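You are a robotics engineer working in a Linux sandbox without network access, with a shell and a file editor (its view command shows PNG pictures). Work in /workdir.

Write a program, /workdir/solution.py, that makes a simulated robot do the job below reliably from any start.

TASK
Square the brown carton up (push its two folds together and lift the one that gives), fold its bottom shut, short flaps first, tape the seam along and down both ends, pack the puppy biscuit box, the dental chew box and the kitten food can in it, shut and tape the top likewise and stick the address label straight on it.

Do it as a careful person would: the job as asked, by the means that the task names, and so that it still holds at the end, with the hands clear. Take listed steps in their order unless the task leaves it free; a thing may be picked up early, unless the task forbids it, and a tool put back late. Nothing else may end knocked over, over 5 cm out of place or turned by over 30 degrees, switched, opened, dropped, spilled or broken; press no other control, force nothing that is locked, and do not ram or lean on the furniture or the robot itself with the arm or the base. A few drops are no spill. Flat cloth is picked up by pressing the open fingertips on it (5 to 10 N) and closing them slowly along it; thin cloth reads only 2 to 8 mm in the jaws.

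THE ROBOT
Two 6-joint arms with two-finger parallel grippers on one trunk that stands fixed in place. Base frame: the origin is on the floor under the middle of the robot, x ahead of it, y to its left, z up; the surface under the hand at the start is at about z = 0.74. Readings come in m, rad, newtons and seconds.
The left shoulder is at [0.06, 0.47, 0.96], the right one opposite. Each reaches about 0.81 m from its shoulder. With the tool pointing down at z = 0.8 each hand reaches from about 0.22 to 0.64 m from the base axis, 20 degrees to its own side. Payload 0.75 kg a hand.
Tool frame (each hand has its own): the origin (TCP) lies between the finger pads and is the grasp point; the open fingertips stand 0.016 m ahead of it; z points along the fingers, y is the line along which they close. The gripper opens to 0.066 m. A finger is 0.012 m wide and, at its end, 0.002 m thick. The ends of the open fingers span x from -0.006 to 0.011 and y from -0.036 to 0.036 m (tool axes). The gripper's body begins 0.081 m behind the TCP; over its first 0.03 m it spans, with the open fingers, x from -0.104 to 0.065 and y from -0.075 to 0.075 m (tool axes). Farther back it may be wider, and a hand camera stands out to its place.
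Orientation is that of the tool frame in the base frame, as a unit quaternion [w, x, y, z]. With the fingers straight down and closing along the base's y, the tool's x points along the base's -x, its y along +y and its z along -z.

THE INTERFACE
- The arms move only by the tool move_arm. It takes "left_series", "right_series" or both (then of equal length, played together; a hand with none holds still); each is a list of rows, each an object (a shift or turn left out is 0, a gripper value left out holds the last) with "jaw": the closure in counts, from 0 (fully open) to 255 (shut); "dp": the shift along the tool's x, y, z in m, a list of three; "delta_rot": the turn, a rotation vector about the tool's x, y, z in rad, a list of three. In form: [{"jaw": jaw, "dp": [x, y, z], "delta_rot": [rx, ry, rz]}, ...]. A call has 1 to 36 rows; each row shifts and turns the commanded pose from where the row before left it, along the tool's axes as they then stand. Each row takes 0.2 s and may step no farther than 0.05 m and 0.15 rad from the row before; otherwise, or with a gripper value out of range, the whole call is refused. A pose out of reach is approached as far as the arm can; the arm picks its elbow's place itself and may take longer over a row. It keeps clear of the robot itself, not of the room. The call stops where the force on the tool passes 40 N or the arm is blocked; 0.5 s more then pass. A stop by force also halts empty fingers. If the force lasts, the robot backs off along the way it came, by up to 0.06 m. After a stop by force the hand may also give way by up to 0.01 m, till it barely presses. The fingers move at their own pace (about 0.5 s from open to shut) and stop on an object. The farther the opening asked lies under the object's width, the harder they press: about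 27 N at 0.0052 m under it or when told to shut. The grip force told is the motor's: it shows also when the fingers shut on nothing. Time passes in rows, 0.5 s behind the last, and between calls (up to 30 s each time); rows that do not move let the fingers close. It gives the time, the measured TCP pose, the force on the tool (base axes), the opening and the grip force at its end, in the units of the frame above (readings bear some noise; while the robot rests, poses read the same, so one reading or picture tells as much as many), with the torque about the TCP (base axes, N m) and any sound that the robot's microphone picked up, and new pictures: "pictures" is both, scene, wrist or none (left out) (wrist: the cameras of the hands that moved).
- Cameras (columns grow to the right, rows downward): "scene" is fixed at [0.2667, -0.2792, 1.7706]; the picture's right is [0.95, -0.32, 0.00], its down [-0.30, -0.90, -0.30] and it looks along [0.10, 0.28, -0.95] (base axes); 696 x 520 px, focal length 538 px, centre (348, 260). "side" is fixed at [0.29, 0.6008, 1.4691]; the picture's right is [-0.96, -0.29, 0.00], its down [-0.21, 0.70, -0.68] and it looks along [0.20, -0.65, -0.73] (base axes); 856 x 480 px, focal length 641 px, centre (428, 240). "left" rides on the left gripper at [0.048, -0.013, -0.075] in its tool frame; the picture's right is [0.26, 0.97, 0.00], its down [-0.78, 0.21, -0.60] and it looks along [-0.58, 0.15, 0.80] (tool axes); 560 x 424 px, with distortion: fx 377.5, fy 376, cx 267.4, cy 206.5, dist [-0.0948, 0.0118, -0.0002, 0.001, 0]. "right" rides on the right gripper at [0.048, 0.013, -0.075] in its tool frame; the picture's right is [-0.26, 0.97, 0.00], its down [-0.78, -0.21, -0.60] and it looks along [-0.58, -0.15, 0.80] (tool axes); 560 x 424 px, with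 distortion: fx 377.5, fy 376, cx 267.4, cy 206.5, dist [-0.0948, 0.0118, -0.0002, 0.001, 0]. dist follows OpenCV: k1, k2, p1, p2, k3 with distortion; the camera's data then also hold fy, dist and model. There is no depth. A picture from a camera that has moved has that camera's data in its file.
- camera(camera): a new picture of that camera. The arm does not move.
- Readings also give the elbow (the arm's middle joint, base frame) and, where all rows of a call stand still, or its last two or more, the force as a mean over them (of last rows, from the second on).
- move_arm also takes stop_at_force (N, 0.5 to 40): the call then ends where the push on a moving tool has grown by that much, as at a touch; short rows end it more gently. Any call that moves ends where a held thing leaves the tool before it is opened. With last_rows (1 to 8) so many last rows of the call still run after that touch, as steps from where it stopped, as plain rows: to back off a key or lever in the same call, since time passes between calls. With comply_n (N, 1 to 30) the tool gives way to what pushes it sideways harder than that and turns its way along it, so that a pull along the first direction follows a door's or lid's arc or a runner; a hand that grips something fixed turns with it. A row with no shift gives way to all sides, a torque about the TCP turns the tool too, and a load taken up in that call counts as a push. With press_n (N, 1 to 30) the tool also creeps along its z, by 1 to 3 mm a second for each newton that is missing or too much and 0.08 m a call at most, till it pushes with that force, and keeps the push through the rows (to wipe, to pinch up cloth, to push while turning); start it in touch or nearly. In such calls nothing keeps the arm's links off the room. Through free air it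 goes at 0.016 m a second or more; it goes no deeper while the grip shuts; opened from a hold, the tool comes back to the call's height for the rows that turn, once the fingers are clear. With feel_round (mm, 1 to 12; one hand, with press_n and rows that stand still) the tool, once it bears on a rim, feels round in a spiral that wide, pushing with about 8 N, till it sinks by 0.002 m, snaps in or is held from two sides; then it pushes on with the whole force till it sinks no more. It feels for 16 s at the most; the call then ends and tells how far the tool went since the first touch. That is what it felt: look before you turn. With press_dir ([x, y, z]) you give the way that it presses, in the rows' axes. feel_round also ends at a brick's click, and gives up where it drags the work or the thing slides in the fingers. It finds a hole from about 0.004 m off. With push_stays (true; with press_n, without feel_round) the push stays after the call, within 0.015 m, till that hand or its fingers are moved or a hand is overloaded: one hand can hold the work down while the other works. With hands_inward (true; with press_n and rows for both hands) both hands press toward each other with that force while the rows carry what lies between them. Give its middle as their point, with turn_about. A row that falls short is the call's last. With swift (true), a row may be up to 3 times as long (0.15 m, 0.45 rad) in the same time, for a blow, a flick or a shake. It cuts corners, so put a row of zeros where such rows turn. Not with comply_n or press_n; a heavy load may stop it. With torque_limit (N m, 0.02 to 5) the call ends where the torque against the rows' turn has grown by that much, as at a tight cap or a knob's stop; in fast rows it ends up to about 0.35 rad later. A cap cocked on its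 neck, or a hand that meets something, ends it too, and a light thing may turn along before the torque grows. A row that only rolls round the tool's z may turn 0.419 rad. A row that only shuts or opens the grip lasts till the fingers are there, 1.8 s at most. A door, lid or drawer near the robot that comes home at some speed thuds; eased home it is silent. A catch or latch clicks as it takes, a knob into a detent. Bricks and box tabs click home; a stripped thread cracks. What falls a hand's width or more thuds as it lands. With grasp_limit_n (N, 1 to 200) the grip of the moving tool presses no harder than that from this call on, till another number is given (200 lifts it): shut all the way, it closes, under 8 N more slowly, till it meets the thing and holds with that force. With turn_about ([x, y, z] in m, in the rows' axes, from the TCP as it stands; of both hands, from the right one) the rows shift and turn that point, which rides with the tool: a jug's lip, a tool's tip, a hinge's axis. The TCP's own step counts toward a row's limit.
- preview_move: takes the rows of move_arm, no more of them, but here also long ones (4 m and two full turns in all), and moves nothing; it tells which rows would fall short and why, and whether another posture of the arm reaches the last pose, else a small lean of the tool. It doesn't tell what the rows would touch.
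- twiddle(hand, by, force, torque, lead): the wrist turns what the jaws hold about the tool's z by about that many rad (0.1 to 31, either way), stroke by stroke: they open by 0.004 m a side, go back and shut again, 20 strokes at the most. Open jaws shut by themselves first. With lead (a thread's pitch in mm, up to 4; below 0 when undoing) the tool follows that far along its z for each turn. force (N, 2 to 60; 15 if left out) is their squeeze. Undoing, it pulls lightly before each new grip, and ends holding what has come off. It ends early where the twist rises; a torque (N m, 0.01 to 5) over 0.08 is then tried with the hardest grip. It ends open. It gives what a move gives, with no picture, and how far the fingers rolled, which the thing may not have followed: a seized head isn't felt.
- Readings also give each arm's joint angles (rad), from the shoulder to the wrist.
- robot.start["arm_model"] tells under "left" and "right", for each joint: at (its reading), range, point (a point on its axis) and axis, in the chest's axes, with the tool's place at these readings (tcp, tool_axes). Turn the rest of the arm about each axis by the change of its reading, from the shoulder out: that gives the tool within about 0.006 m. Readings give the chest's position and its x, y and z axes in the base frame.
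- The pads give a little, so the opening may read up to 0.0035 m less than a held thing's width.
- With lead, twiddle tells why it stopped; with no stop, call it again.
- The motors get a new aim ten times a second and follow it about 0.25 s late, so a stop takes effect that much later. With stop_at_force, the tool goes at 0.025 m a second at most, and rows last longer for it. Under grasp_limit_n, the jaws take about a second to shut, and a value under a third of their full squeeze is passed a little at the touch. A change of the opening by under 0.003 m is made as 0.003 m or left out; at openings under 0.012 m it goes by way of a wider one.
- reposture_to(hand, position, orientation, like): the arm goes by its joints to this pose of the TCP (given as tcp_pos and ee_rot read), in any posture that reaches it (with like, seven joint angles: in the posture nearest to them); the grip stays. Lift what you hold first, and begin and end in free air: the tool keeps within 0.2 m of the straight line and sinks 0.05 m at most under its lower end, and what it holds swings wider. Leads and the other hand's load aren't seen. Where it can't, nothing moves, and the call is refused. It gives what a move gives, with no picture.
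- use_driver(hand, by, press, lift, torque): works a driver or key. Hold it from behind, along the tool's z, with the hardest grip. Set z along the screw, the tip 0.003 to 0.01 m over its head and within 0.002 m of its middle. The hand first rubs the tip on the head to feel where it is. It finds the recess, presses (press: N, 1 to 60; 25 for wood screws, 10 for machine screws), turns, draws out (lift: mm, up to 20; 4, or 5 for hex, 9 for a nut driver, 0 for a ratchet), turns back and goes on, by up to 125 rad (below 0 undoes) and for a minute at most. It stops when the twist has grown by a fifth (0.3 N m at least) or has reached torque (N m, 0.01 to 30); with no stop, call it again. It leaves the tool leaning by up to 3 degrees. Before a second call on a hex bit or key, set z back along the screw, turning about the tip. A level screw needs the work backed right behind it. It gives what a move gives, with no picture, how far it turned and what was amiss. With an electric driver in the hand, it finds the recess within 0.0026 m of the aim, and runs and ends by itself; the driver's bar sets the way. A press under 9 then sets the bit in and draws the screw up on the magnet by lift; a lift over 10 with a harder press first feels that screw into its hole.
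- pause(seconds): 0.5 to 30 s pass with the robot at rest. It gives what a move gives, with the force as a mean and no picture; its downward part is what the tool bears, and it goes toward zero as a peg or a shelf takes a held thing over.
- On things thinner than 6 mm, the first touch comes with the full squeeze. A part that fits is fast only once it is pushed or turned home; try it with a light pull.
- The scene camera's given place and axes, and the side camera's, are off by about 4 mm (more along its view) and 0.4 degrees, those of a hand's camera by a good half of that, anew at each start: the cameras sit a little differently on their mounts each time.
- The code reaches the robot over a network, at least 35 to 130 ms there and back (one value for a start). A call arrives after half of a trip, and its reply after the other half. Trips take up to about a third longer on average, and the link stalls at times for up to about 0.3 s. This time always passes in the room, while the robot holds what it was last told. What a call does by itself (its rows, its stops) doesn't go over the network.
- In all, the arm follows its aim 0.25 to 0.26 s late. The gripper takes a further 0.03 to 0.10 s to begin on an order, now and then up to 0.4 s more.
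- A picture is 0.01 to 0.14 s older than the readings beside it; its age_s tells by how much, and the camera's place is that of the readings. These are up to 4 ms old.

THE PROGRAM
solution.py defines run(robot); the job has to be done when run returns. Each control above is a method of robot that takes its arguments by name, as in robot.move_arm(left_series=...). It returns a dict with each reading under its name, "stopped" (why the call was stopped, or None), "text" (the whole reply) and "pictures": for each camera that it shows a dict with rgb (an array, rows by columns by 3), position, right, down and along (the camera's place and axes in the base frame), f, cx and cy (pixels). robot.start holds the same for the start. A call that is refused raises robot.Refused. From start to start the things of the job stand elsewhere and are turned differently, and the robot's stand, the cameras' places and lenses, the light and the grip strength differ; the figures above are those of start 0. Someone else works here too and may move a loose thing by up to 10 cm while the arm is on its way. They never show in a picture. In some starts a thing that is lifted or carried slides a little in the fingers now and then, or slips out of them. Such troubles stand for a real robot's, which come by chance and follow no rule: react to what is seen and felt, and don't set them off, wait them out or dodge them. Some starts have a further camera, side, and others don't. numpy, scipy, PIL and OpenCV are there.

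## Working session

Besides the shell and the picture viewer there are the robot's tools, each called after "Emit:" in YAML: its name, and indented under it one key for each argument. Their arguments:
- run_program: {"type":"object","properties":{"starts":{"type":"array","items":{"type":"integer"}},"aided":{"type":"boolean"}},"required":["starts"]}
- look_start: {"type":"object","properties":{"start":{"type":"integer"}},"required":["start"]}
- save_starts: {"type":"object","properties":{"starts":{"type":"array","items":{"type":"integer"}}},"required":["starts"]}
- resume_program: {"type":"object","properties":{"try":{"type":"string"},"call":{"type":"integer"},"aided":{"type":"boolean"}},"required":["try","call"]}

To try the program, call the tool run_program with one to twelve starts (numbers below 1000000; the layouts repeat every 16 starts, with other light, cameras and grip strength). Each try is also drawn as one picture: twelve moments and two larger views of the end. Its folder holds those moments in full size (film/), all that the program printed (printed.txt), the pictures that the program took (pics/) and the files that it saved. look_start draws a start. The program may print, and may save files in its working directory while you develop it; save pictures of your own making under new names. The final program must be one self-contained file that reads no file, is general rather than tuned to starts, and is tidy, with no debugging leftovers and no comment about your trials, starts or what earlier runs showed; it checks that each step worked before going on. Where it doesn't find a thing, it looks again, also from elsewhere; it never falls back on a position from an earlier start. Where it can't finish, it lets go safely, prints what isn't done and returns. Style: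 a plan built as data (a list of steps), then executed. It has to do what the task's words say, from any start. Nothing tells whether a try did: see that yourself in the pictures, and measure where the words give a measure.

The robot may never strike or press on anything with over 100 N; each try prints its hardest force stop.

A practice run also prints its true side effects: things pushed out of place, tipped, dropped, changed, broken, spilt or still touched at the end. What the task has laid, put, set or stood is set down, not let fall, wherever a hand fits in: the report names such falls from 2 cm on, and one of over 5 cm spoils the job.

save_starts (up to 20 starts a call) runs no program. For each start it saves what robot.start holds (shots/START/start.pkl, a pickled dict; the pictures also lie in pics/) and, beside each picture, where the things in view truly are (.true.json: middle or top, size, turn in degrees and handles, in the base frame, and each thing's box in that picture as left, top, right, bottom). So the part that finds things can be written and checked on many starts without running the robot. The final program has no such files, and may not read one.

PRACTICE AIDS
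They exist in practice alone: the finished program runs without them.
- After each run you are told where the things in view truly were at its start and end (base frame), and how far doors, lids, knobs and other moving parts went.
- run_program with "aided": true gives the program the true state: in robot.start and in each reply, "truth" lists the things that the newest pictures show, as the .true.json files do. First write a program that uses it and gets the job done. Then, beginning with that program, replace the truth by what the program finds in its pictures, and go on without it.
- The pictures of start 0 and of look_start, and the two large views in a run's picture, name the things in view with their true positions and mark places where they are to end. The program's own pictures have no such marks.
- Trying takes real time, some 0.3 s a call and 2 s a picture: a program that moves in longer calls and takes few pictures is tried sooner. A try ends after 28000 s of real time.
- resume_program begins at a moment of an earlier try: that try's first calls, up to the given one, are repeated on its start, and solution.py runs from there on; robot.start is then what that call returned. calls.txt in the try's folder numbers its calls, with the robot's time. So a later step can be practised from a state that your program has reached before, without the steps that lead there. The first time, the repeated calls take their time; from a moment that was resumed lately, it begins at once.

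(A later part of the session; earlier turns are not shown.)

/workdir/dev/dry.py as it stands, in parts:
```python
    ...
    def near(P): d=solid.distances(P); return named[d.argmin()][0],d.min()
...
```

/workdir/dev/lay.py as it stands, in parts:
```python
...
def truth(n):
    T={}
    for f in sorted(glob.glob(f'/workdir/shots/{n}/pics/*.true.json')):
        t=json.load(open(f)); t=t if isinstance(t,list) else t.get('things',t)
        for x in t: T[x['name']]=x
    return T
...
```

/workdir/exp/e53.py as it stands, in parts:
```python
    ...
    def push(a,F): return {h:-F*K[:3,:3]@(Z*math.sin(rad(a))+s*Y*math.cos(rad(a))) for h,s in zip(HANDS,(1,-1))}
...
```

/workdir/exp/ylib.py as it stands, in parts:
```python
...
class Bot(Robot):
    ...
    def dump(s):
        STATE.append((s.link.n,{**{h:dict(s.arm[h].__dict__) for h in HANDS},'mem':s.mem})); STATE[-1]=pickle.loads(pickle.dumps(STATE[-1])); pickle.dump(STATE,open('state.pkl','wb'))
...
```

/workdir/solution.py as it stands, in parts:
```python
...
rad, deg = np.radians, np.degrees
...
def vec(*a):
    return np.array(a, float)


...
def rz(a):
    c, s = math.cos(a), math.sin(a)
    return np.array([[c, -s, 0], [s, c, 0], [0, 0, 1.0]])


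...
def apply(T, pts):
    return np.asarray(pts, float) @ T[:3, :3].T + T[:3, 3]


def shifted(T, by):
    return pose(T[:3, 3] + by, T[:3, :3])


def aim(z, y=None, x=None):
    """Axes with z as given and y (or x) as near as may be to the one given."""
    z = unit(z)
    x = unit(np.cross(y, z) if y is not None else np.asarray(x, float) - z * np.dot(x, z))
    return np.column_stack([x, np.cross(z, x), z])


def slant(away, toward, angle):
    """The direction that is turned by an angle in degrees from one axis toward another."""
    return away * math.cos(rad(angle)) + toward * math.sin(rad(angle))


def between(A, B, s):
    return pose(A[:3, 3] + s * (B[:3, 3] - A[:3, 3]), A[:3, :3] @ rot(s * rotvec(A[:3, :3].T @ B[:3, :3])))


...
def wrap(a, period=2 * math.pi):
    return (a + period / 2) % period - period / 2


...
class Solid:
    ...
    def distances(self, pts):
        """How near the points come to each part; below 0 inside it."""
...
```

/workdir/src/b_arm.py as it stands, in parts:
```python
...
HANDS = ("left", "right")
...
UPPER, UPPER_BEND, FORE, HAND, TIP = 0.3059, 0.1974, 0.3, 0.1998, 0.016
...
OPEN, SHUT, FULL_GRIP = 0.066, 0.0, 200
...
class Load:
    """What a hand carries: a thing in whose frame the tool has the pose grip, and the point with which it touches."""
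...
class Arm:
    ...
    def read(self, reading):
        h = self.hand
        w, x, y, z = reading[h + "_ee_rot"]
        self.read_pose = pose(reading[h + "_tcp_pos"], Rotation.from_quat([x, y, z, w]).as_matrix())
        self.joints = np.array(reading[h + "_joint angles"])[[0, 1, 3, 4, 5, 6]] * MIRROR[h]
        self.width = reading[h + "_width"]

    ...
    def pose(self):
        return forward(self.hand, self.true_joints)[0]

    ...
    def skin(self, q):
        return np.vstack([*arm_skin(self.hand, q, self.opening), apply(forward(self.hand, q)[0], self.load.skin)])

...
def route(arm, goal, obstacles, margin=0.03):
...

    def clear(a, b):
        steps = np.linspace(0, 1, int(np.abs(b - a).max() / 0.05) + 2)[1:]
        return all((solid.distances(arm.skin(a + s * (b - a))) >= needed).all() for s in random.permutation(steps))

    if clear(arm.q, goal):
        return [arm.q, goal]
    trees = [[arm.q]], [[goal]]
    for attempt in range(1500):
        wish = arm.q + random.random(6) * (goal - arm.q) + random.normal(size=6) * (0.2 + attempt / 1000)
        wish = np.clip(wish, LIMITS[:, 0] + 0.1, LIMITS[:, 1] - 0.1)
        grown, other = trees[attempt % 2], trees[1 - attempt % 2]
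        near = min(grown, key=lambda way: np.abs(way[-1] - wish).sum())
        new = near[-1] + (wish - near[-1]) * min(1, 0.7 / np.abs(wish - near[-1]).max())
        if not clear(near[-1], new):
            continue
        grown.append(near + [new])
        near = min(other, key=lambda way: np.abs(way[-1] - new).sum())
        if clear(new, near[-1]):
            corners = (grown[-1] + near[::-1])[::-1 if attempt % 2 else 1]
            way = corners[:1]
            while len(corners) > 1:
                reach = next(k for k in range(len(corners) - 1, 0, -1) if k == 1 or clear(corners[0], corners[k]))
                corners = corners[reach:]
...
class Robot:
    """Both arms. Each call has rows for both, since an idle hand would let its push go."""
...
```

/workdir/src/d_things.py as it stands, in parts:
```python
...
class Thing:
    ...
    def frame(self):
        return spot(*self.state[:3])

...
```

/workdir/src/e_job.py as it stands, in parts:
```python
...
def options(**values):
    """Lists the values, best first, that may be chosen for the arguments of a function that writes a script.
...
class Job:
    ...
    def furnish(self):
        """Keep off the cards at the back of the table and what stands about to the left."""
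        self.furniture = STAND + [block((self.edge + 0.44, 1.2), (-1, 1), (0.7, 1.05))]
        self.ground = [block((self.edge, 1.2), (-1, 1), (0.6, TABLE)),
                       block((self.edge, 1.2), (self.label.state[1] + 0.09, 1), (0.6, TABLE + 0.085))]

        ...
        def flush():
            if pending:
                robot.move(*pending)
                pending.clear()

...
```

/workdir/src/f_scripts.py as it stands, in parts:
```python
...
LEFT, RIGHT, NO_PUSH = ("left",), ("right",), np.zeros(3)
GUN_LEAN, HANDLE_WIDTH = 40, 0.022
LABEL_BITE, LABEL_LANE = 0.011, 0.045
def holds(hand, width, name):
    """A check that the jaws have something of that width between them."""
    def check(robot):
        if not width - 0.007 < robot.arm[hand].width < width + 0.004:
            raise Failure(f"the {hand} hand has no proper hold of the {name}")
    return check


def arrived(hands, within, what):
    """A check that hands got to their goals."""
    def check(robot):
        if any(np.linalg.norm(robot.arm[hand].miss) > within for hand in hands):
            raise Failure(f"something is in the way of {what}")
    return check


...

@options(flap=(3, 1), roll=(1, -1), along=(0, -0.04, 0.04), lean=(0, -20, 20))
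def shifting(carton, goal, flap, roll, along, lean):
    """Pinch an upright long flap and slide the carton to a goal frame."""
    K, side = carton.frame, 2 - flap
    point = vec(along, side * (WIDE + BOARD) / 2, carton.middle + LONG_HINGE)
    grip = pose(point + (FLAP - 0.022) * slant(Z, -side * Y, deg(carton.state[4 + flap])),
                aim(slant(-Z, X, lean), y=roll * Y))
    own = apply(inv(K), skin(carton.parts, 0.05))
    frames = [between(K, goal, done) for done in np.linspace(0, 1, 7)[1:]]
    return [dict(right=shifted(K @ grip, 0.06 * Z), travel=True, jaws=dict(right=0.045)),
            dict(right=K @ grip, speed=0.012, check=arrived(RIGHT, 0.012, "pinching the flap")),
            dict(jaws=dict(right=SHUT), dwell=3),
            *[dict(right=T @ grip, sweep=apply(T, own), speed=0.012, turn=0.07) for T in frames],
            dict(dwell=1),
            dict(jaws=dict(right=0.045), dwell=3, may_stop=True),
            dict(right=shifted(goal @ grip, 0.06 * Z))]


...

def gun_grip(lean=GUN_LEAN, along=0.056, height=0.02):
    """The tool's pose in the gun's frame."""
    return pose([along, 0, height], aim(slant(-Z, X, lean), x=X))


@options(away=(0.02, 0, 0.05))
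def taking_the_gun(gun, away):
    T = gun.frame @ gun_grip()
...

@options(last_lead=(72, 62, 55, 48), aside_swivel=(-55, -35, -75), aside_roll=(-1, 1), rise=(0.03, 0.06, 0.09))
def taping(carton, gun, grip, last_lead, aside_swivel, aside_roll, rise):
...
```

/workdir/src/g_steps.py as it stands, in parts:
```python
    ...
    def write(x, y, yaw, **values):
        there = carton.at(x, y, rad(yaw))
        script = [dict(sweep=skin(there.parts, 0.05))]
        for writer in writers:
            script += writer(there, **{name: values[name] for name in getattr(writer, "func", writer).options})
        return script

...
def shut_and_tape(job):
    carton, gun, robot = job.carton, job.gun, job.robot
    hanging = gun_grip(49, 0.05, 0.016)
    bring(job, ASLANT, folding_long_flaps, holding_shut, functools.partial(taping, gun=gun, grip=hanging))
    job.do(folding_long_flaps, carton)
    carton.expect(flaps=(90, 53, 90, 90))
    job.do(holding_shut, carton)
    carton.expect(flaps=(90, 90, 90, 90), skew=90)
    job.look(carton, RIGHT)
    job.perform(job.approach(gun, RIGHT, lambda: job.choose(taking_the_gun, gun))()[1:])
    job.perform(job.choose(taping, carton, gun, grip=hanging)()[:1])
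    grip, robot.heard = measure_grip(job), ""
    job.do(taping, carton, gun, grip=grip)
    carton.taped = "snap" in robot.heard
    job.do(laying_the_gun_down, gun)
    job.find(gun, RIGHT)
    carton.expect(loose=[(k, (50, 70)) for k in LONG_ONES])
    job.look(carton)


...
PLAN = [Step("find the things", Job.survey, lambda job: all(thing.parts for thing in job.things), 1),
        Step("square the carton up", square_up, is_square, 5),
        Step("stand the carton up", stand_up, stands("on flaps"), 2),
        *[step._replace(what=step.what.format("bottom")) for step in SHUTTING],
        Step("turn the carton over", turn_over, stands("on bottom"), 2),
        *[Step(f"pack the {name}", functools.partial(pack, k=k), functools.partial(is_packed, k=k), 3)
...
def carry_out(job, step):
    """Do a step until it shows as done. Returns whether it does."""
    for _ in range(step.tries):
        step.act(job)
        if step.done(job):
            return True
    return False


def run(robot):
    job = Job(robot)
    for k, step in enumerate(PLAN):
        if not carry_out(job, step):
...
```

```bash
cd /workdir && python3 - <<'E'
s=open('src/b_arm.py').read()
s=s.replace('''    def clear(a, b):
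        steps = np.linspace(0, 1, int(np.abs(b - a).max() / 0.05) + 2)[1:]
        return all((solid.distances(arm.skin(a + s * (b - a))) >= needed).all() for s in random.permutation(steps))
''','''    def free(q):
        ahead = UPPER * math.sin(q[1] + UPPER_BEND) + FORE * math.sin(q[1] + q[2])
        return ahead > 0.03 and q[1] + q[2] > 1.1 and (solid.distances(arm.skin(q)) >= needed).all()

    def clear(a, b):
        steps = np.linspace(0, 1, int(np.abs(b - a).max() / 0.05) + 2)[1:-1]
        return all(free(a + s * (b - a)) for s in random.permutation(steps))
''')
s=s.replace("        if not clear(near[-1], new):\n","        if not (free(new) and clear(near[-1], new)):\n")
open('src/b_arm.py','w').write(s)

s=open('src/f_scripts.py').read()
a=s.index('@options(away=(0.02, 0, 0.05))\ndef taking_the_gun'); b=s.index('@options(last_lead=')
s=s[:a]+'''@options(swivel=(0, 5, -5, 10, -10, 15, -15))
def taking_the_gun(gun, swivel):
    T = gun.frame @ gun_grip(swivel=swivel)
    held = holds("right", HANDLE_WIDTH, gun.name)
    return [dict(right=shifted(T, 0.09 * Z), travel=True, jaws=dict(right=OPEN)),
            dict(right=shifted(T, 0.04 * Z), jaws=dict(right=0.046), speed=0.015, feel=RIGHT),
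            dict(right=T, speed=0.01, check=arrived(RIGHT, 0.012, "the gun's handle")),
            dict(jaws=dict(right=SHUT), dwell=5, check=held),
            dict(right=shifted(T, 0.01 * Z), load=dict(right=Load(gun, gun_grip(), 0.45)), speed=0.005),
            dict(right=shifted(T, 0.04 * Z), load=dict(right=Load(gun, gun_grip())), speed=0.005, dwell=3),
            dict(right=shifted(T, 0.1 * Z), load=dict(right=Load(gun, gun_grip(*GUN_HANGS))), speed=0.012, check=held)]


@options(swivel=(0, 5, -5, 10, -10, 15, -15))
def laying_the_gun_down(gun, swivel):
    T = gun.frame @ gun_grip(swivel=swivel)
    return [dict(right=shifted(T, 0.1 * Z), travel=True),
            dict(right=shifted(T, 0.05 * Z), speed=0.012),
            dict(right=shifted(T, 0.012 * Z), load=dict(right=Load(gun, gun_grip(), 0.45)), speed=0.005),
            dict(right=T, load=dict(right=Load()), speed=0.005, dwell=1),
            dict(jaws=dict(right=0.046), dwell=3, may_stop=True),
            dict(right=shifted(T, 0.08 * Z))]


'''+s[b:]
s=s.replace('''def gun_grip(lean=GUN_LEAN, along=0.056, height=0.02):
    """The tool's pose in the gun's frame."""
    return pose([along, 0, height], aim(slant(-Z, X, lean), x=X))''','''def gun_grip(lean=40, along=0.056, height=0.02, swivel=0):
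    """The tool's pose in the gun's frame."""
    return pose([along, 0, height], rz(rad(swivel)) @ aim(slant(-Z, X, lean), x=X))''')
s=s.replace("GUN_LEAN, HANDLE_WIDTH = 40, 0.022","GUN_HANGS, HANDLE_WIDTH = (49, 0.05, 0.016), 0.022")
s=s.replace("""@options(flap=(3, 1), roll=(1, -1), along=(0, -0.04, 0.04), lean=(0, -20, 20))
def shifting(carton, goal, flap, roll, along, lean):""","""@options(flap=(3, 1), roll=(1, -1), along=(0, -0.04, 0.04), lean=(0, -20, 20), bow=(0, -0.03, -0.06, 0.03))
def shifting(carton, goal, flap, roll, along, lean, bow):""")
s=s.replace("frames = [between(K, goal, done) for done in np.linspace(0, 1, 7)[1:]]","frames = [shifted(between(K, goal, done), bow * math.sin(math.pi * done) * Y) for done in np.linspace(0, 1, 7)[1:]]")
open('src/f_scripts.py','w').write(s)
s=open('src/g_steps.py').read()
s=s.replace("hanging = gun_grip(49, 0.05, 0.016)","hanging = gun_grip(*GUN_HANGS)")
s=s.replace('''    for _ in range(step.tries):
        step.act(job)
        if step.done(job):
            return True
    return False
''','''    for _ in range(step.tries):
        try:
            step.act(job)
            if step.done(job):
                return True
        except Failure as failure:
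            print(f"Could not {step.what}: {failure}.")
            return False
    return False
''')
open('src/g_steps.py','w').write(s)
E
cat > dev/hooks.py <<'E'


# ======== development hooks
import pickle, builtins, time, zlib, base64, traceback
np.set_printoptions(suppress=True, precision=3, linewidth=220)
_log = open('log.txt', 'w')
def print(*a, **k):
    builtins.print(*a, file=_log, **k); _log.flush()
def mm(v): return str(np.round(1000 * np.asarray(v)).astype(int).tolist()).replace(' ', '')
def ints(v): return str(np.round(np.asarray(v)).astype(int).tolist()).replace(' ', '')
class Link:
    def __init__(s, robot, n=0): s._r = robot; s.start = robot.start; s.n = n; s.Refused = robot.Refused; s.last = robot.start; s.truth = {}; s.t = 0; s.seen = {}; s.sounds = []
    def __getattr__(s, name):
        f = getattr(s._r, name)
        def call(**k):
            r = f(**k); s.n += 1; s.t = r.get('time', s.t)
            if name != 'camera': s.truth = {}; s.last = r
            s.truth.update({t['name']: t for t in r.get('truth', [])})
            for n, t in s.truth.items():
                if 'centre' in t and not n.startswith('brown carton'):
                    c = vec(*t['centre'])
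                    if n in s.seen and np.linalg.norm(c - s.seen[n]) > 0.012 and c[2] < 0.79 and s.seen[n][2] < 0.79: print(f'   MOVED [{s.n}] {n} {mm(s.seen[n])}->{mm(c)}')
                    s.seen[n] = c
            for l in r['text'].split('\n'):
                if name != 'camera' and ':' in l and not any(w in l.split(':')[0] for w in ('time','tcp_pos','ee_rot','wrist_force','moment','width','finger_force','joint angles','elbow','chest','allow a turn','stops so far','mean force','truth')):
                    if l.startswith('heard'): s.sounds.append(l[7:40])
                    else: print('   TXT', s.n, l[:150])
            return r
        return call
def carton_truth(T):
    o = ''
    if 'brown carton' in T: c = T['brown carton']; o = f"C{mm(c['centre'])} y{c['yaw']:.0f} t{c['tilt']} "
    w = [t['now'] for n, t in sorted(T.items()) if n.startswith('brown carton') and n.endswith('wall') and 'now' in t and 'back' not in n]
    if w: o += f'wall={w[0]:.0f} '
    for n, t in sorted(T.items()):
        if n.startswith('brown carton') and n.endswith('flap') and abs(t['now']) > 2.5: o += ''.join(w[0] for w in n.split()[2:4]) + f"={t['now']:.0f} "
    return o
def versus(job, thing):
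    T = job.robot.link.truth
    if thing.name == 'brown carton':
        P = np.array([p.T[:3, 3] for p in thing.parts]); d = []
        for n, t in T.items():
            if n == 'brown carton' or n.startswith('brown carton') and n.endswith('wall'): e = P[::3] - t['centre']; d.append(e[np.linalg.norm(e, axis=1).argmin()])
        o = f'{mm(thing.state[:2])} {ints(deg(thing.state[2:]))}'
        if d: o += f' err{mm(np.mean(d, 0))}'
        if 'brown carton' in T: o += f" {wrap(deg(thing.state[2]) - T['brown carton']['yaw'], 90):.1f}"
        return o + ' | ' + carton_truth(T)
    t = T.get('red tape gun' if 'gun' in thing.name else thing.name); o = f'{mm(thing.state[:2])} {deg(thing.state[2]):.0f}'
    if t is None: return o
    c = t['handles'][0] if 'gun' in thing.name else t['centre']
    return o + f" err{mm(thing.state[:2] - c[:2])} {wrap(deg(thing.state[2]) - t['yaw'], 90):.1f} z{c[2]} t{t.get('tilt')}"
JOB = []
_refine, _locate, _weigh, _move, _find, _survey = refine, locate, Job.weigh, Robot.move, Job.find, Job.survey
QS = []
def refine(*a):
    r = _refine(*a); QS.append(r[1:]); return r
def locate(thing, views, *a, **k):
    QS.clear(); ok = _locate(thing, views, *a, **k); j = JOB[0]
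    print(f"  see[{j.robot.link.n}] {thing.name[:12]} q{max(QS)[1]:.2f}/{len(QS)} " + (versus(j, thing) if ok else 'NOT FOUND ' + carton_truth(j.robot.link.truth)))
    if KEEP or not ok: pickle.dump(dict(views=[{k: x for k, x in v.__dict__.items() if k != 'maps'} for v in views], truth=j.robot.link.truth, name=thing.name, state=snapshot(j)), open(f'look{j.robot.link.n}.pkl', 'wb'))
    return ok
def weigh(s, write, choices, *a, **k):
    c, v = _weigh(s, write, choices, *a, **k)
    print(f"  plan {getattr(write, 'func', write).__name__} {c:.1f}", ' '.join(f'{n}:{x}' for n, x in v.items() if x != choices[n][0])); return c, v
def move(s, *legs, **k):
    try: return _move(s, *legs, **k)
    finally:
        if legs[0].get('speed') != 1:
            L = s.link; hs = [h for h in HANDS if s.arm[h].push.any() or any(h in l or h in l.get('jaws', ()) for l in legs)]
            g = L.truth.get('red tape gun')
            print(f"   .[{L.n}]", ' '.join(f"{h[0]}{mm(apply(s.arm[h].goal, s.arm[h].load.touch))} m{mm(s.arm[h].miss)} F{ints(L.last[h + '_wrist_force'])} w{1000 * s.arm[h].width:.0f}" for h in hs), carton_truth(L.truth), ','.join(L.sounds)); L.sounds.clear()
Job.weigh, Robot.move = weigh, move
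def snapshot(job):
    return dict(things=[{k: v for k, v in t.__dict__.items() if k != 'own'} for t in [job.carton, job.gun, job.label] + job.goods], names=[t.name for t in job.things], edge=job.edge,
                arms={h: {k: v for k, v in a.__dict__.items() if k != 'load'} for h, a in job.robot.arm.items()}, trim=job.eyes.trim, mount=job.eyes.mount, fixed=job.eyes.fixed, n=job.robot.link.n)
def restore(job, S):
    for t, d in zip([job.carton, job.gun, job.label] + job.goods, S['things']): t.__dict__.update({k: v for k, v in d.items() if k not in ('slot', 'sure', 'mass', 'centre')})
    job.things = [t for t in job.things if t.name in S['names']]; job.edge = S['edge']; job.furnish()
    for h in HANDS: job.robot.arm[h].__dict__.update(S['arms'][h])
    job.eyes.trim, job.eyes.mount, job.eyes.fixed = S['trim'], S['mount'], S['fixed']
KEEP, FIRST, LAST, STATE0 = False, 0, 99, None
def run(robot):
    S = pickle.loads(zlib.decompress(base64.b64decode(STATE0))) if STATE0 else None
    link = Link(robot, S['n'] if S else 0)
    if S:
        pics = {c: dict(rgb=np.zeros((4, 4, 3)), right=X, down=Y, along=Z, position=Z, f=1, cx=1, cy=1) for c in HANDS}
        link.start = dict(robot.start, pictures=pics)
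    job = Job(link); JOB.append(job); states = {}
    if S: restore(job, S)
    try:
        for k, step in enumerate(PLAN):
            if not FIRST <= k <= LAST: continue
            if k: states[k] = pickle.loads(pickle.dumps(snapshot(job))); pickle.dump(states, open('state.pkl', 'wb'))
            print(f'STEP {k} {step.what} [{link.n}] t={link.t}')
            if not carry_out(job, step): print('NOT DONE', step.what); break
        else:
            states[min(LAST, len(PLAN) - 1) + 1] = snapshot(job); pickle.dump(states, open('state.pkl', 'wb')); print('ALL DONE')
    except Exception:
        print(traceback.format_exc()[-1500:])
    print(f'END [{link.n}] t={link.t}')
E
cat > build.py <<'E'
#!/usr/bin/env python3
"""build.py [final] [last=k] [from=run:step] [keep] [extra.py]"""
import sys,glob,pickle,zlib,base64
A=sys.argv[1:]; s=''.join(open(f).read() for f in sorted(glob.glob('/workdir/src/*.py')))
if 'final' not in A:
    s+=open('/workdir/dev/hooks.py').read()
    for a in A:
        if a.startswith('last='): s+=f'LAST = {a[5:]}\n'
        if a=='keep': s+='KEEP = True\n'
        if a.startswith('from='):
            r,k=a[5:].split(':'); S=pickle.load(open(f'/workdir/runs/{r}/state.pkl','rb'))[int(k)]
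            s+=f'FIRST, STATE0 = {k}, {base64.b64encode(zlib.compress(pickle.dumps(S)))!r}\n'; print('resume',r,'call',S['n'])
        if a.endswith('.py'): s+=open(a).read()
compile(s,'solution.py','exec'); open('/workdir/solution.py','w').write(s)
E
chmod +x build.py; ./build.py keep; (timeout 570 python3 dev/dry.py 6 9 12 15) | cut -c1-300
```

```text
== 6 gun [ 0.321 -0.594  0.316]
  end t 690 calls 174 cpu 15
== 9 gun [ 0.354 -0.549  0.078]
  end t 746 calls 187 cpu 16
== 12 gun [ 0.344 -0.497  0.029]
  end t 725 calls 177 cpu 19
== 15 gun [ 0.36  -0.505 -0.056]
  end t 736 calls 185 cpu 15
```

Emit:
run_program:
  starts: [0,2,3,7]
  aided: true

```text
start 0: the program ran to its end; ended at 110 s after 49 calls; force stops 0; side effects: none; picture: runs/089_start0/film.png
truly, at the start (base frame, m): brown carton middle [0.46, -0.113, 0.742], turned -90.0 degrees; puppy biscuit box middle [0.445, 0.137, 0.759], turned -86.0 degrees; brown carton inside top [0.415, -0.113, 0.828], turned -90.0 degrees; dental chew box middle [0.316, 0.192, 0.756], turned 68.0 degrees; kitten food can middle [0.369, 0.095, 0.759], turned -88.0 degrees; address label middle [0.575, 0.147, 0.815], turned -90.0 degrees; brown carton left bottom flap middle [0.37, -0.077, 0.749], turned to 0.0 degrees (shut 90.0, open 0.0); brown carton front bottom flap middle [0.366, -0.113, 0.742], turned to 0.0 degrees (shut 90.0, open 0.0); brown carton left wall middle [0.46, -0.077, 0.749], turned to 2.0 degrees (shut 90.0, open 0.0); orange ball middle [0.327, 0.301, 0.762], turned -90.0 degrees; brown carton back bottom flap middle [0.366, -0.282, 0.752], turned to 0.0 degrees (shut 90.0, open 0.0); blue ball middle [0.389, 0.301, 0.762], turned -90.0 degrees; brown carton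 back wall middle [0.46, -0.282, 0.752], turned to 178.0 degrees (shut 90.0, open 0.0); brown carton left top flap middle [0.55, -0.077, 0.749], turned to 0.0 degrees (shut 90.0, open 0.0); brown carton front top flap middle [0.554, -0.113, 0.742], turned to 0.0 degrees (shut 90.0, open 0.0); thumb nut middle [0.47, 0.27, 0.747], turned -90.0 degrees
truly, at the end (base frame, m): brown carton middle [0.474, -0.226, 0.742], turned -80.0 degrees; puppy biscuit box middle [0.445, 0.137, 0.759], turned -86.0 degrees; brown carton inside top [0.43, -0.233, 0.828], turned -80.0 degrees; dental chew box middle [0.316, 0.192, 0.756], turned 68.0 degrees; kitten food can middle [0.369, 0.095, 0.759], turned -88.0 degrees; address label middle [0.575, 0.147, 0.815], turned -90.0 degrees; brown carton back bottom flap middle [0.41, -0.409, 0.751], turned to 0.3 degrees (shut 90.0, open 0.0); red tape gun middle [0.482, -0.564, 0.769], turned -18.0 degrees; brown carton back wall middle [0.502, -0.394, 0.752], turned to 178.0 degrees (shut 90.0, open 0.0); label feeder middle [0.601, 0.147, 0.777], turned -90.0 degrees; brown carton left top flap middle [0.556, -0.176, 0.748], turned to 0.3 degrees (shut 90.0, open 0.0); carton leaflet middle [0.809, 0.018, 0.873], turned -90.0 degrees; brown carton back top flap middle [0.595, -0.378, 0.751], turned to 0.2 degrees (shut 90.0, open 0.0); brown carton left wall middle [0.468, -0.191, 0.749], turned to 2.0 degrees (shut 90.0, open 0.0); brown carton front top flap middle [0.566, -0.21, 0.742], turned to 0.1 degrees (shut 90.0, open 0.0); brown carton front bottom flap middle [0.381, -0.242, 0.742], turned to 0.1 degrees (shut 90.0, open 0.0)
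truly, parts that move: brown carton left bottom flap turns from 90 (shut) to 0 (open) degrees: 0 at the start, 0 to 0.2 on the way, 0.2 at the end; brown carton front bottom flap turns from 90 (shut) to 0 (open) degrees: 0 at the start, 0 to 0.1 on the way, 0.1 at the end; brown carton left wall turns from 90 (shut) to 0 (open) degrees: 2 at the start, 2 to 2.2 on the way, 2 at the end; brown carton back bottom flap turns from 90 (shut) to 0 (open) degrees: 0 at the start, 0 to 0.3 on the way, 0.3 at the end; brown carton back wall turns from 90 (shut) to 0 (open) degrees: 178 at the start, 177.8 to 178 on the way, 178 at the end; brown carton left top flap turns from 90 (shut) to 0 (open) degrees: 0 at the start, 0 to 0.3 on the way, 0.3 at the end; brown carton front top flap turns from 90 (shut) to 0 (open) degrees: 0 at the start, 0 to 0.1 on the way, 0.1 at the end; brown carton back top flap turns from 90 (shut) to 0 (open) degrees: 0 at the start, 0 to 0.2 on the way, 0.2 at the end

start 2: the program ran to its end; ended at 80 s after 36 calls; force stops 0; side effects: wj carton left is still touched; picture: runs/089_start2/film.png
truly, at the start (base frame, m): brown carton middle [0.412, -0.149, 0.742], turned -92.0 degrees; puppy biscuit box middle [0.422, 0.121, 0.759], turned 24.0 degrees; brown carton inside top [0.368, -0.147, 0.828], turned -92.0 degrees; dental chew box middle [0.388, 0.031, 0.756], turned -9.0 degrees; kitten food can middle [0.287, 0.036, 0.759], turned -108.0 degrees; address label middle [0.535, 0.052, 0.815], turned -94.0 degrees; brown carton back top flap middle [0.501, -0.321, 0.752], turned to 0.0 degrees (shut 90.0, open 0.0); brown carton back wall middle [0.407, -0.319, 0.752], turned to 178.0 degrees (shut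 90.0, open 0.0); blue ball middle [0.339, 0.251, 0.762], turned -90.0 degrees; thumb nut middle [0.42, 0.221, 0.747], turned -90.0 degrees; orange ball middle [0.277, 0.251, 0.762], turned -90.0 degrees; brown carton back bottom flap middle [0.314, -0.316, 0.752], turned to 0.0 degrees (shut 90.0, open 0.0); brown carton left bottom flap middle [0.324, -0.111, 0.749], turned to 0.0 degrees (shut 90.0, open 0.0); pompom teaser middle [0.51, 0.217, 0.778], turned -90.0 degrees; label feeder middle [0.561, 0.051, 0.777], turned -94.0 degrees; brown carton left wall middle [0.413, -0.114, 0.749], turned to 2.0 degrees (shut 90.0, open 0.0)
truly, at the end (base frame, m): brown carton middle [0.403, -0.168, 0.742], turned -85.0 degrees; puppy biscuit box middle [0.422, 0.121, 0.759], turned 24.0 degrees; brown carton inside top [0.358, -0.172, 0.828], turned -85.0 degrees; dental chew box middle [0.388, 0.031, 0.756], turned -9.0 degrees; kitten food can middle [0.287, 0.036, 0.759], turned -108.0 degrees; address label middle [0.535, 0.052, 0.815], turned -94.0 degrees; brown carton left wall middle [0.4, -0.133, 0.749], turned to 2.0 degrees (shut 90.0, open 0.0); brown carton left bottom flap middle [0.31, -0.141, 0.749], turned to 0.0 degrees (shut 90.0, open 0.0); brown carton back bottom flap middle [0.323, -0.345, 0.752], turned to 0.1 degrees (shut 90.0, open 0.0); brown carton back wall middle [0.417, -0.338, 0.752], turned to 178.0 degrees (shut 90.0, open 0.0); brown carton front bottom flap middle [0.309, -0.176, 0.742], turned to 0.1 degrees (shut 90.0, open 0.0); red tape gun middle [0.42, -0.53, 0.769], turned 15.0 degrees; brown carton left top flap middle [0.49, -0.126, 0.749], turned to 0.0 degrees (shut 90.0, open 0.0); brown carton front top flap middle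 [0.496, -0.161, 0.742], turned to 0.0 degrees (shut 90.0, open 0.0); brown carton back top flap middle [0.51, -0.33, 0.751], turned to 0.1 degrees (shut 90.0, open 0.0); label feeder middle [0.561, 0.051, 0.777], turned -94.0 degrees
truly, parts that move: brown carton back top flap turns from 90 (shut) to 0 (open) degrees: 0 at the start, 0 to 0.1 on the way, 0.1 at the end; brown carton back wall turns from 90 (shut) to 0 (open) degrees: 178 at the start, 178 to 178 on the way, 178 at the end; brown carton back bottom flap turns from 90 (shut) to 0 (open) degrees: 0 at the start, 0 to 0.1 on the way, 0.1 at the end; brown carton left bottom flap turns from 90 (shut) to 0 (open) degrees: 0 at the start, 0 to 0 on the way, 0 at the end; brown carton left wall turns from 90 (shut) to 0 (open) degrees: 2 at the start, 2 to 2 on the way, 2 at the end; brown carton right bottom flap turns from 90 (shut) to 0 (open) degrees: -0 at the start, -0 to -0 on the way, -0 at the end; brown carton right top flap turns from 90 (shut) to 0 (open) degrees: -0 at the start, -0 to -0 on the way, -0 at the end; brown carton front bottom flap turns from 90 (shut) to 0 (open) degrees: 0 at the start, 0 to 0.1 on the way, 0.1 at the end

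start 3: the program ran to its end; ended at 84 s after 36 calls; force stops 0; side effects: wj carton left is still touched; picture: runs/089_start3/film.png
truly, at the start (base frame, m): brown carton middle [0.373, -0.189, 0.742], turned -88.0 degrees; puppy biscuit box middle [0.408, 0.07, 0.759], turned -117.0 degrees; brown carton inside top [0.328, -0.191, 0.828], turned -88.0 degrees; dental chew box middle [0.319, 0.175, 0.756], turned -173.0 degrees; kitten food can middle [0.293, 0.07, 0.759], turned -81.0 degrees; address label middle [0.544, 0.124, 0.815], turned -95.0 degrees; blue ball middle [0.339, 0.251, 0.762], turned -90.0 degrees; thumb nut middle [0.42, 0.221, 0.747], turned -90.0 degrees; orange ball middle [0.277, 0.251, 0.762], turned -90.0 degrees; brown carton left bottom flap middle [0.281, -0.158, 0.749], turned to 0.0 degrees (shut 90.0, open 0.0); brown carton left wall middle [0.371, -0.154, 0.749], turned to 2.0 degrees (shut 90.0, open 0.0); pompom teaser middle [0.51, 0.217, 0.778], turned -90.0 degrees; brown carton front bottom flap middle [0.279, -0.193, 0.742], turned to 0.0 degrees (shut 90.0, open 0.0); label feeder middle [0.57, 0.121, 0.777], turned -95.0 degrees; ball stand middle [0.308, 0.283, 0.744], turned -90.0 degrees; yellow ball middle [0.339, 0.313, 0.762], turned -90.0 degrees
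truly, at the end (base frame, m): brown carton middle [0.359, -0.207, 0.744], turned -80.0 degrees; puppy biscuit box middle [0.408, 0.07, 0.759], turned -117.0 degrees; brown carton inside top [0.315, -0.217, 0.831], turned -80.0 degrees; dental chew box middle [0.319, 0.175, 0.756], turned -173.0 degrees; kitten food can middle [0.293, 0.07, 0.759], turned -81.0 degrees; address label middle [0.544, 0.124, 0.815], turned -95.0 degrees; brown carton left wall middle [0.353, -0.173, 0.751], turned to 2.0 degrees (shut 90.0, open 0.0); brown carton back wall middle [0.389, -0.375, 0.751], turned to 178.0 degrees (shut 90.0, open 0.0); brown carton left top flap middle [0.442, -0.157, 0.751], turned to 0.0 degrees (shut 90.0, open 0.0); brown carton left bottom flap middle [0.264, -0.189, 0.751], turned to 0.0 degrees (shut 90.0, open 0.0); brown carton back bottom flap middle [0.297, -0.391, 0.751], turned to 0.1 degrees (shut 90.0, open 0.0); brown carton front top flap middle [0.452, -0.191, 0.744], turned to 0.0 degrees (shut 90.0, open 0.0); brown carton front bottom flap middle [0.267, -0.224, 0.744], turned to 0.0 degrees (shut 90.0, open 0.0); red tape gun middle [0.473, -0.537, 0.769], turned 0.0 degrees; brown carton back top flap middle [0.481, -0.358, 0.751], turned to 0.1 degrees (shut 90.0, open 0.0); label feeder middle [0.57, 0.121, 0.777], turned -95.0 degrees
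truly, parts that move: brown carton left bottom flap turns from 90 (shut) to 0 (open) degrees: 0 at the start, 0 to 0 on the way, 0 at the end; brown carton left wall turns from 90 (shut) to 0 (open) degrees: 2 at the start, 2 to 2 on the way, 2 at the end; brown carton front bottom flap turns from 90 (shut) to 0 (open) degrees: 0 at the start, 0 to 0 on the way, 0 at the end; brown carton back wall turns from 90 (shut) to 0 (open) degrees: 178 at the start, 178 to 178 on the way, 178 at the end; brown carton back bottom flap turns from 90 (shut) to 0 (open) degrees: 0 at the start, 0 to 0.1 on the way, 0.1 at the end; brown carton back top flap turns from 90 (shut) to 0 (open) degrees: 0 at the start, 0 to 0.1 on the way, 0.1 at the end; brown carton left top flap turns from 90 (shut) to 0 (open) degrees: 0 at the start, 0 to 0 on the way, 0 at the end; brown carton front top flap turns from 90 (shut) to 0 (open) degrees: 0 at the start, 0 to 0 on the way, 0 at the end

start 7: the program ran to its end; ended at 153 s after 65 calls; force stops 0; side effects: wj carton left is still touched; wj carton right is still touched; picture: runs/089_start7/film.png
truly, at the start (base frame, m): brown carton middle [0.444, -0.113, 0.742], turned -96.0 degrees; puppy biscuit box middle [0.48, 0.149, 0.759], turned 88.0 degrees; brown carton inside top [0.4, -0.109, 0.828], turned -96.0 degrees; dental chew box middle [0.335, 0.221, 0.756], turned 1.0 degrees; kitten food can middle [0.356, 0.087, 0.759], turned 114.0 degrees; address label middle [0.595, 0.13, 0.815], turned -105.0 degrees; blue ball middle [0.389, 0.301, 0.762], turned -90.0 degrees; orange ball middle [0.327, 0.301, 0.762], turned -90.0 degrees; brown carton front bottom flap middle [0.351, -0.104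, 0.742], turned to 0.0 degrees (shut 90.0, open 0.0); brown carton left bottom flap middle [0.358, -0.069, 0.749], turned to 0.0 degrees (shut 90.0, open 0.0); brown carton back bottom flap middle [0.335, -0.273, 0.752], turned to 0.0 degrees (shut 90.0, open 0.0); brown carton left wall middle [0.448, -0.078, 0.749], turned to 2.0 degrees (shut 90.0, open 0.0); yellow ball middle [0.389, 0.363, 0.762], turned -90.0 degrees; thumb nut middle [0.47, 0.27, 0.747], turned -90.0 degrees; green ball middle [0.327, 0.363, 0.762], turned -90.0 degrees; ball stand middle [0.358, 0.332, 0.744], turned -90.0 degrees
truly, at the end (base frame, m): brown carton middle [0.446, -0.071, 0.742], turned -86.0 degrees; puppy biscuit box middle [0.48, 0.149, 0.759], turned 88.0 degrees; dental chew box middle [0.335, 0.221, 0.756], turned 1.0 degrees; kitten food can middle [0.355, 0.099, 0.759], turned 114.0 degrees; address label middle [0.595, 0.13, 0.815], turned -105.0 degrees; brown carton right bottom flap middle [0.368, -0.249, 0.81], turned to 0.0 degrees (shut 90.0, open 0.0); brown carton right wall middle [0.458, -0.243, 0.81], turned to 52.8 degrees (shut 90.0, open 0.0); brown carton left wall middle [0.442, -0.001, 0.813], turned to 52.8 degrees (shut 90.0, open 0.0); brown carton left bottom flap middle [0.352, -0.007, 0.812], turned to 0.2 degrees (shut 90.0, open 0.0); brown carton back bottom flap middle [0.359, -0.18, 0.881], turned to 0.0 degrees (shut 90.0, open 0.0); brown carton back wall middle [0.453, -0.173, 0.881], turned to 127.2 degrees (shut 90.0, open 0.0); brown carton front bottom flap middle [0.353, -0.077, 0.742], turned to 0.1 degrees (shut 90.0, open 0.0); brown carton left top flap middle [0.531, 0.005, 0.812], turned to 0.8 degrees (shut 90.0, open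 0.0); brown carton right top flap middle [0.547, -0.237, 0.81], turned to -0.0 degrees (shut 90.0, open 0.0); brown carton front top flap middle [0.54, -0.065, 0.742], turned to 0.0 degrees (shut 90.0, open 0.0); brown carton back top flap middle [0.547, -0.167, 0.881], turned to 0.0 degrees (shut 90.0, open 0.0)
truly, parts that move: brown carton front bottom flap turns from 90 (shut) to 0 (open) degrees: 0 at the start, 0 to 0.1 on the way, 0.1 at the end; brown carton left bottom flap turns from 90 (shut) to 0 (open) degrees: 0 at the start, 0 to 0.2 on the way, 0.2 at the end; brown carton back bottom flap turns from 90 (shut) to 0 (open) degrees: 0 at the start, 0 to 0 on the way, 0 at the end; brown carton left wall turns from 90 (shut) to 0 (open) degrees: 2 at the start, 2 to 112 on the way, 52.8 at the end; brown carton right wall turns from 90 (shut) to 0 (open) degrees: 2 at the start, 2 to 112 on the way, 52.8 at the end; brown carton right bottom flap turns from 90 (shut) to 0 (open) degrees: -0 at the start, -0 to -0 on the way, 0 at the end; brown carton back wall turns from 90 (shut) to 0 (open) degrees: 178 at the start, 68 to 178 on the way, 127.2 at the end; brown carton right top flap turns from 90 (shut) to 0 (open) degrees: -0 at the start, -0 to -0 on the way, -0 at the end
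```

```bash
cd /workdir; for s in 0 2 3 7; do echo "=== $s"; cut -c1-200 runs/089_start$s/log.txt; done
```

```text
=== 0
STEP 0 find the things [0] t=0
  see[30] brown carton q0.70/6 [461,-111] [90,178,0,0,0,0] err[1,2,0] 0.4 | C[460,-113,742] y-90 t0 
  see[30] tape gun q0.77/6 [384,-540] 4 err[2,1] -0.8 z0.769 t0
  see[30] address labe q0.64/6 [576,149] 0 err[1,2] 0.4 z0.815 t0
  see[30] puppy biscui q0.73/6 [445,138] -86 err[0,1] 0.3 z0.759 t0
  see[30] dental chew  q0.83/6 [315,192] 68 err[-1,0] -0.0 z0.756 t0
  see[30] kitten food  q0.85/6 [369,95] 0 err[0,0] -2.0 z0.759 t0
STEP 1 square the carton up [30] t=55.9
  plan squaring 0.5 along:0.035 tilt:15 left_lean:15 right_lean:22
  see[33] brown carton q0.67/1 [460,-109] [89,178,0,0,0,0] err[-1,4,0] -0.7 | C[460,-113,742] y-90 t0 wall=2 
   .[34] l[427,20,760] m[-1,1,0] F[0,0,2] w0 r[421,-407,760] m[0,0,-1] F[1,0,1] w0 C[460,-113,742] y-90 t0 wall=2  
   .[35] l[427,20,741] m[2,1,2] F[-4,5,10] w0 r[421,-407,741] m[-4,1,2] F[-15,-5,24] w0 C[460,-113,742] y-90 t0 wall=2  
   .[36] l[427,14,741] m[1,-2,2] F[-3,17,6] w0 r[422,-381,830] m[7,-9,4] F[0,-15,0] w0 C[463,-109,766] y-90 t12 wall=2  
   MOVED [39] red tape gun [474,-515,769]->[482,-564,769]
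   .[39] l[397,3,954] m[2,-1,9] F[1,-2,-2] w0 r[410,-413,955] m[2,-1,2] F[0,1,-1] w0 C[474,-226,742] y-80 t0 wall=2  
  see[44] brown carton q0.28/7 NOT FOUND C[474,-226,742] y-80 t0 wall=2 
  see[49] brown carton q0.75/1 [475,-224] [100,178,0,0,0,0] err[1,2,0] -0.3 | C[474,-226,742] y-80 t0 wall=2 
  plan squaring 14666.2 along:0.035 tilt:30 right_roll:-1 slide:0.09
Could not square the carton up: the arms have no room for squaring.
NOT DONE square the carton up
END [49] t=109.8
=== 2
STEP 0 find the things [0] t=0
  see[30] brown carton q0.63/6 [407,-151] [88,178,0,0,0,0] err[-7,-2,0] -0.4 | C[412,-149,742] y-92 t0 
  see[30] tape gun q0.76/6 [321,-572] 13 err[-12,-2] -1.8 z0.769 t0
  see[30] address labe q0.73/6 [529,47] -4 err[-6,-5] -0.0 z0.815 t0
  see[30] puppy biscui q0.61/6 [311,421] -12 err[-111,300] -36.1 z0.759 t0
  see[30] dental chew  q0.76/6 [384,28] -9 err[-4,-3] -0.3 z0.756 t0
  see[30] kitten food  q0.84/6 [282,33] 0 err[-5,-3] 18.0 z0.759 t0
STEP 1 square the carton up [30] t=55.0
  plan squaring 0.7 along:0.035 tilt:15 left_lean:15 right_lean:22
  see[33] brown carton q0.59/1 [404,-152] [88,178,0,0,0,0] err[-9,-3,0] -0.5 | C[412,-149,742] y-92 t0 wall=2 
   .[34] l[375,-21,760] m[0,-1,-1] F[0,0,1] w0 r[356,-449,760] m[-2,2,-2] F[1,0,1] w0 C[412,-149,742] y-92 t0 wall=2  
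   .[35] l[375,-21,741] m[-3,2,-1] F[-2,3,6] w0 r[356,-449,741] m[-2,0,1] F[-9,-2,16] w0 C[412,-149,742] y-92 t0 wall=2  
   .[36] l[374,-28,741] m[-26,-28,3] F[-2,5,0] w0 r[357,-422,830] m[-4,16,1] F[1,-1,-3] w0 C[403,-168,742] y-85 t0 wall=2  
Could not square the carton up: the carton's fold did not come up.
NOT DONE square the carton up
END [36] t=80.1
=== 3
STEP 0 find the things [0] t=0
  see[30] brown carton q0.62/6 [365,-192] [91,178,0,0,0,0] err[-10,-3,0] -1.4 | C[373,-189,742] y-88 t0 
  see[30] tape gun q0.78/6 [365,-553] -1
  see[30] address labe q0.62/6 [539,118] -6 err[-5,-6] -1.0 z0.815 t0
  see[30] puppy biscui q0.55/6 [324,414] -2 err[-84,344] 25.3 z0.759 t0
  see[30] dental chew  q0.89/6 [315,171] 6 err[-4,-4] -0.6 z0.756 t0
  see[30] kitten food  q0.86/6 [288,66] 0 err[-5,-4] -9.0 z0.759 t0
STEP 1 square the carton up [30] t=55.7
  plan squaring 0.8 along:0 tilt:15 right_lean:22 slide:0.09
  see[33] brown carton q0.60/1 [362,-192] [92,178,0,0,0,0] err[-12,-3,0] -0.3 | C[373,-189,742] y-88 t0 wall=2 
   .[34] l[358,-63,760] m[-1,1,-1] F[0,1,2] w0 r[371,-491,760] m[-1,0,0] F[0,0,1] w0 C[373,-189,742] y-88 t0 wall=2  
   .[35] l[358,-63,741] m[-2,0,0] F[-4,8,9] w0 r[371,-491,741] m[-1,1,3] F[-9,-1,21] w0 C[373,-189,742] y-88 t0 wall=2  
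   .[36] l[358,-70,741] m[-22,-21,4] F[-2,5,0] w0 r[370,-464,830] m[-5,19,4] F[0,0,-2] w0 C[359,-207,744] y-80 t1 wall=2  
Could not square the carton up: the carton's fold did not come up.
NOT DONE square the carton up
END [36] t=84.0
=== 7
STEP 0 find the things [0] t=0
  see[30] brown carton q0.68/6 [444,-114] [85,178,0,0,0,0] err[0,-1,0] 0.8 | C[444,-113,742] y-96 t0 wall=2 
  see[30] tape gun q0.80/6 [421,-541] 14 err[0,-3] -0.4 z0.769 t0
  see[30] address labe q0.69/6 [595,129] -14 err[0,-1] 0.6 z0.815 t0
  see[30] puppy biscui q0.73/6 [479,149] -92 err[-1,0] -0.1 z0.759 t0
  see[30] dental chew  q0.83/6 [332,220] 1 err[-3,-1] 0.2 z0.756 t0
  see[30] kitten food  q0.86/6 [354,85] 0 err[-2,-2] -24.0 z0.759 t0
STEP 1 square the carton up [30] t=56.1
  plan squaring 0.4 along:0.035 tilt:15
  see[33] brown carton q0.62/1 [446,-114] [85,178,0,0,0,0] err[3,-1,0] 1.1 | C[444,-113,742] y-96 t0 wall=2 
   .[34] l[422,18,760] m[-1,2,-2] F[-1,2,1] w0 r[386,-409,760] m[-3,1,-1] F[-1,-1,1] w0 C[444,-113,742] y-96 t0 wall=2  
   .[35] l[422,18,741] m[1,-1,4] F[-5,7,8] w0 r[386,-409,741] m[-1,0,4] F[-19,-6,33] w0 C[444,-113,742] y-96 t0 wall=2  
   .[36] l[422,11,741] m[0,-3,3] F[1,14,4] w0 r[388,-382,829] m[1,4,8] F[-1,-8,1] w0 C[446,-115,742] y-95 t0 wall=32  
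   .[39] l[391,2,954] m[1,-3,11] F[1,0,-2] w0 r[374,-413,955] m[2,0,4] F[0,1,-2] w0 C[451,-236,742] y-93 t0 wall=74  
  see[44] brown carton q0.72/1 [449,-238] [87,106,0,0,0,0] err[-2,-1,0] 0.2 | C[451,-236,742] y-93 t0 wall=74 
  plan racking 0.0 
   .[46] r[441,-388,912] m[-4,-3,-8] F[0,1,2] w0 C[454,-211,742] y-94 t0 wall=64  
   MOVED [47] kitten food can [356,87,759]->[355,99,759]
   .[49] r[444,-342,978] m[2,2,-6] F[-1,0,-1] w0 C[453,-47,742] y-90 t0 wall=21  
  see[54] brown carton q0.34/7 NOT FOUND C[453,-47,742] y-90 t0 wall=21 
  see[59] brown carton q0.71/7 [452,-49] [90,158,0,0,0,0] err[-1,-2,2] 0.0 | C[453,-47,742] y-90 t0 wall=21 
  plan squaring 0.2 along:0.035 left_lean:15 slide:0.14
  see[62] brown carton q0.66/1 [451,-47] [91,159,0,0,0,0] err[-1,1,0] 0.8 | C[453,-47,742] y-90 t0 wall=21 
   .[63] l[414,82,760] m[1,0,0] F[0,-1,1] w0 r[420,-346,760] m[-4,0,-3] F[-1,0,1] w0 C[453,-47,742] y-90 t0 wall=21  
   .[64] l[414,82,741] m[-2,2,1] F[-1,4,9] w0 r[420,-346,741] m[0,0,3] F[-7,-3,15] w0 C[453,-47,742] y-90 t0 wall=21  
   .[65] l[414,75,741] m[-17,-26,4] F[-2,2,1] w0 r[420,-319,830] m[-5,23,7] F[0,0,-2] w0 C[446,-71,742] y-86 t0 wall=53  
Could not square the carton up: the carton's fold did not come up.
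NOT DONE square the carton up
END [65] t=153.2
```

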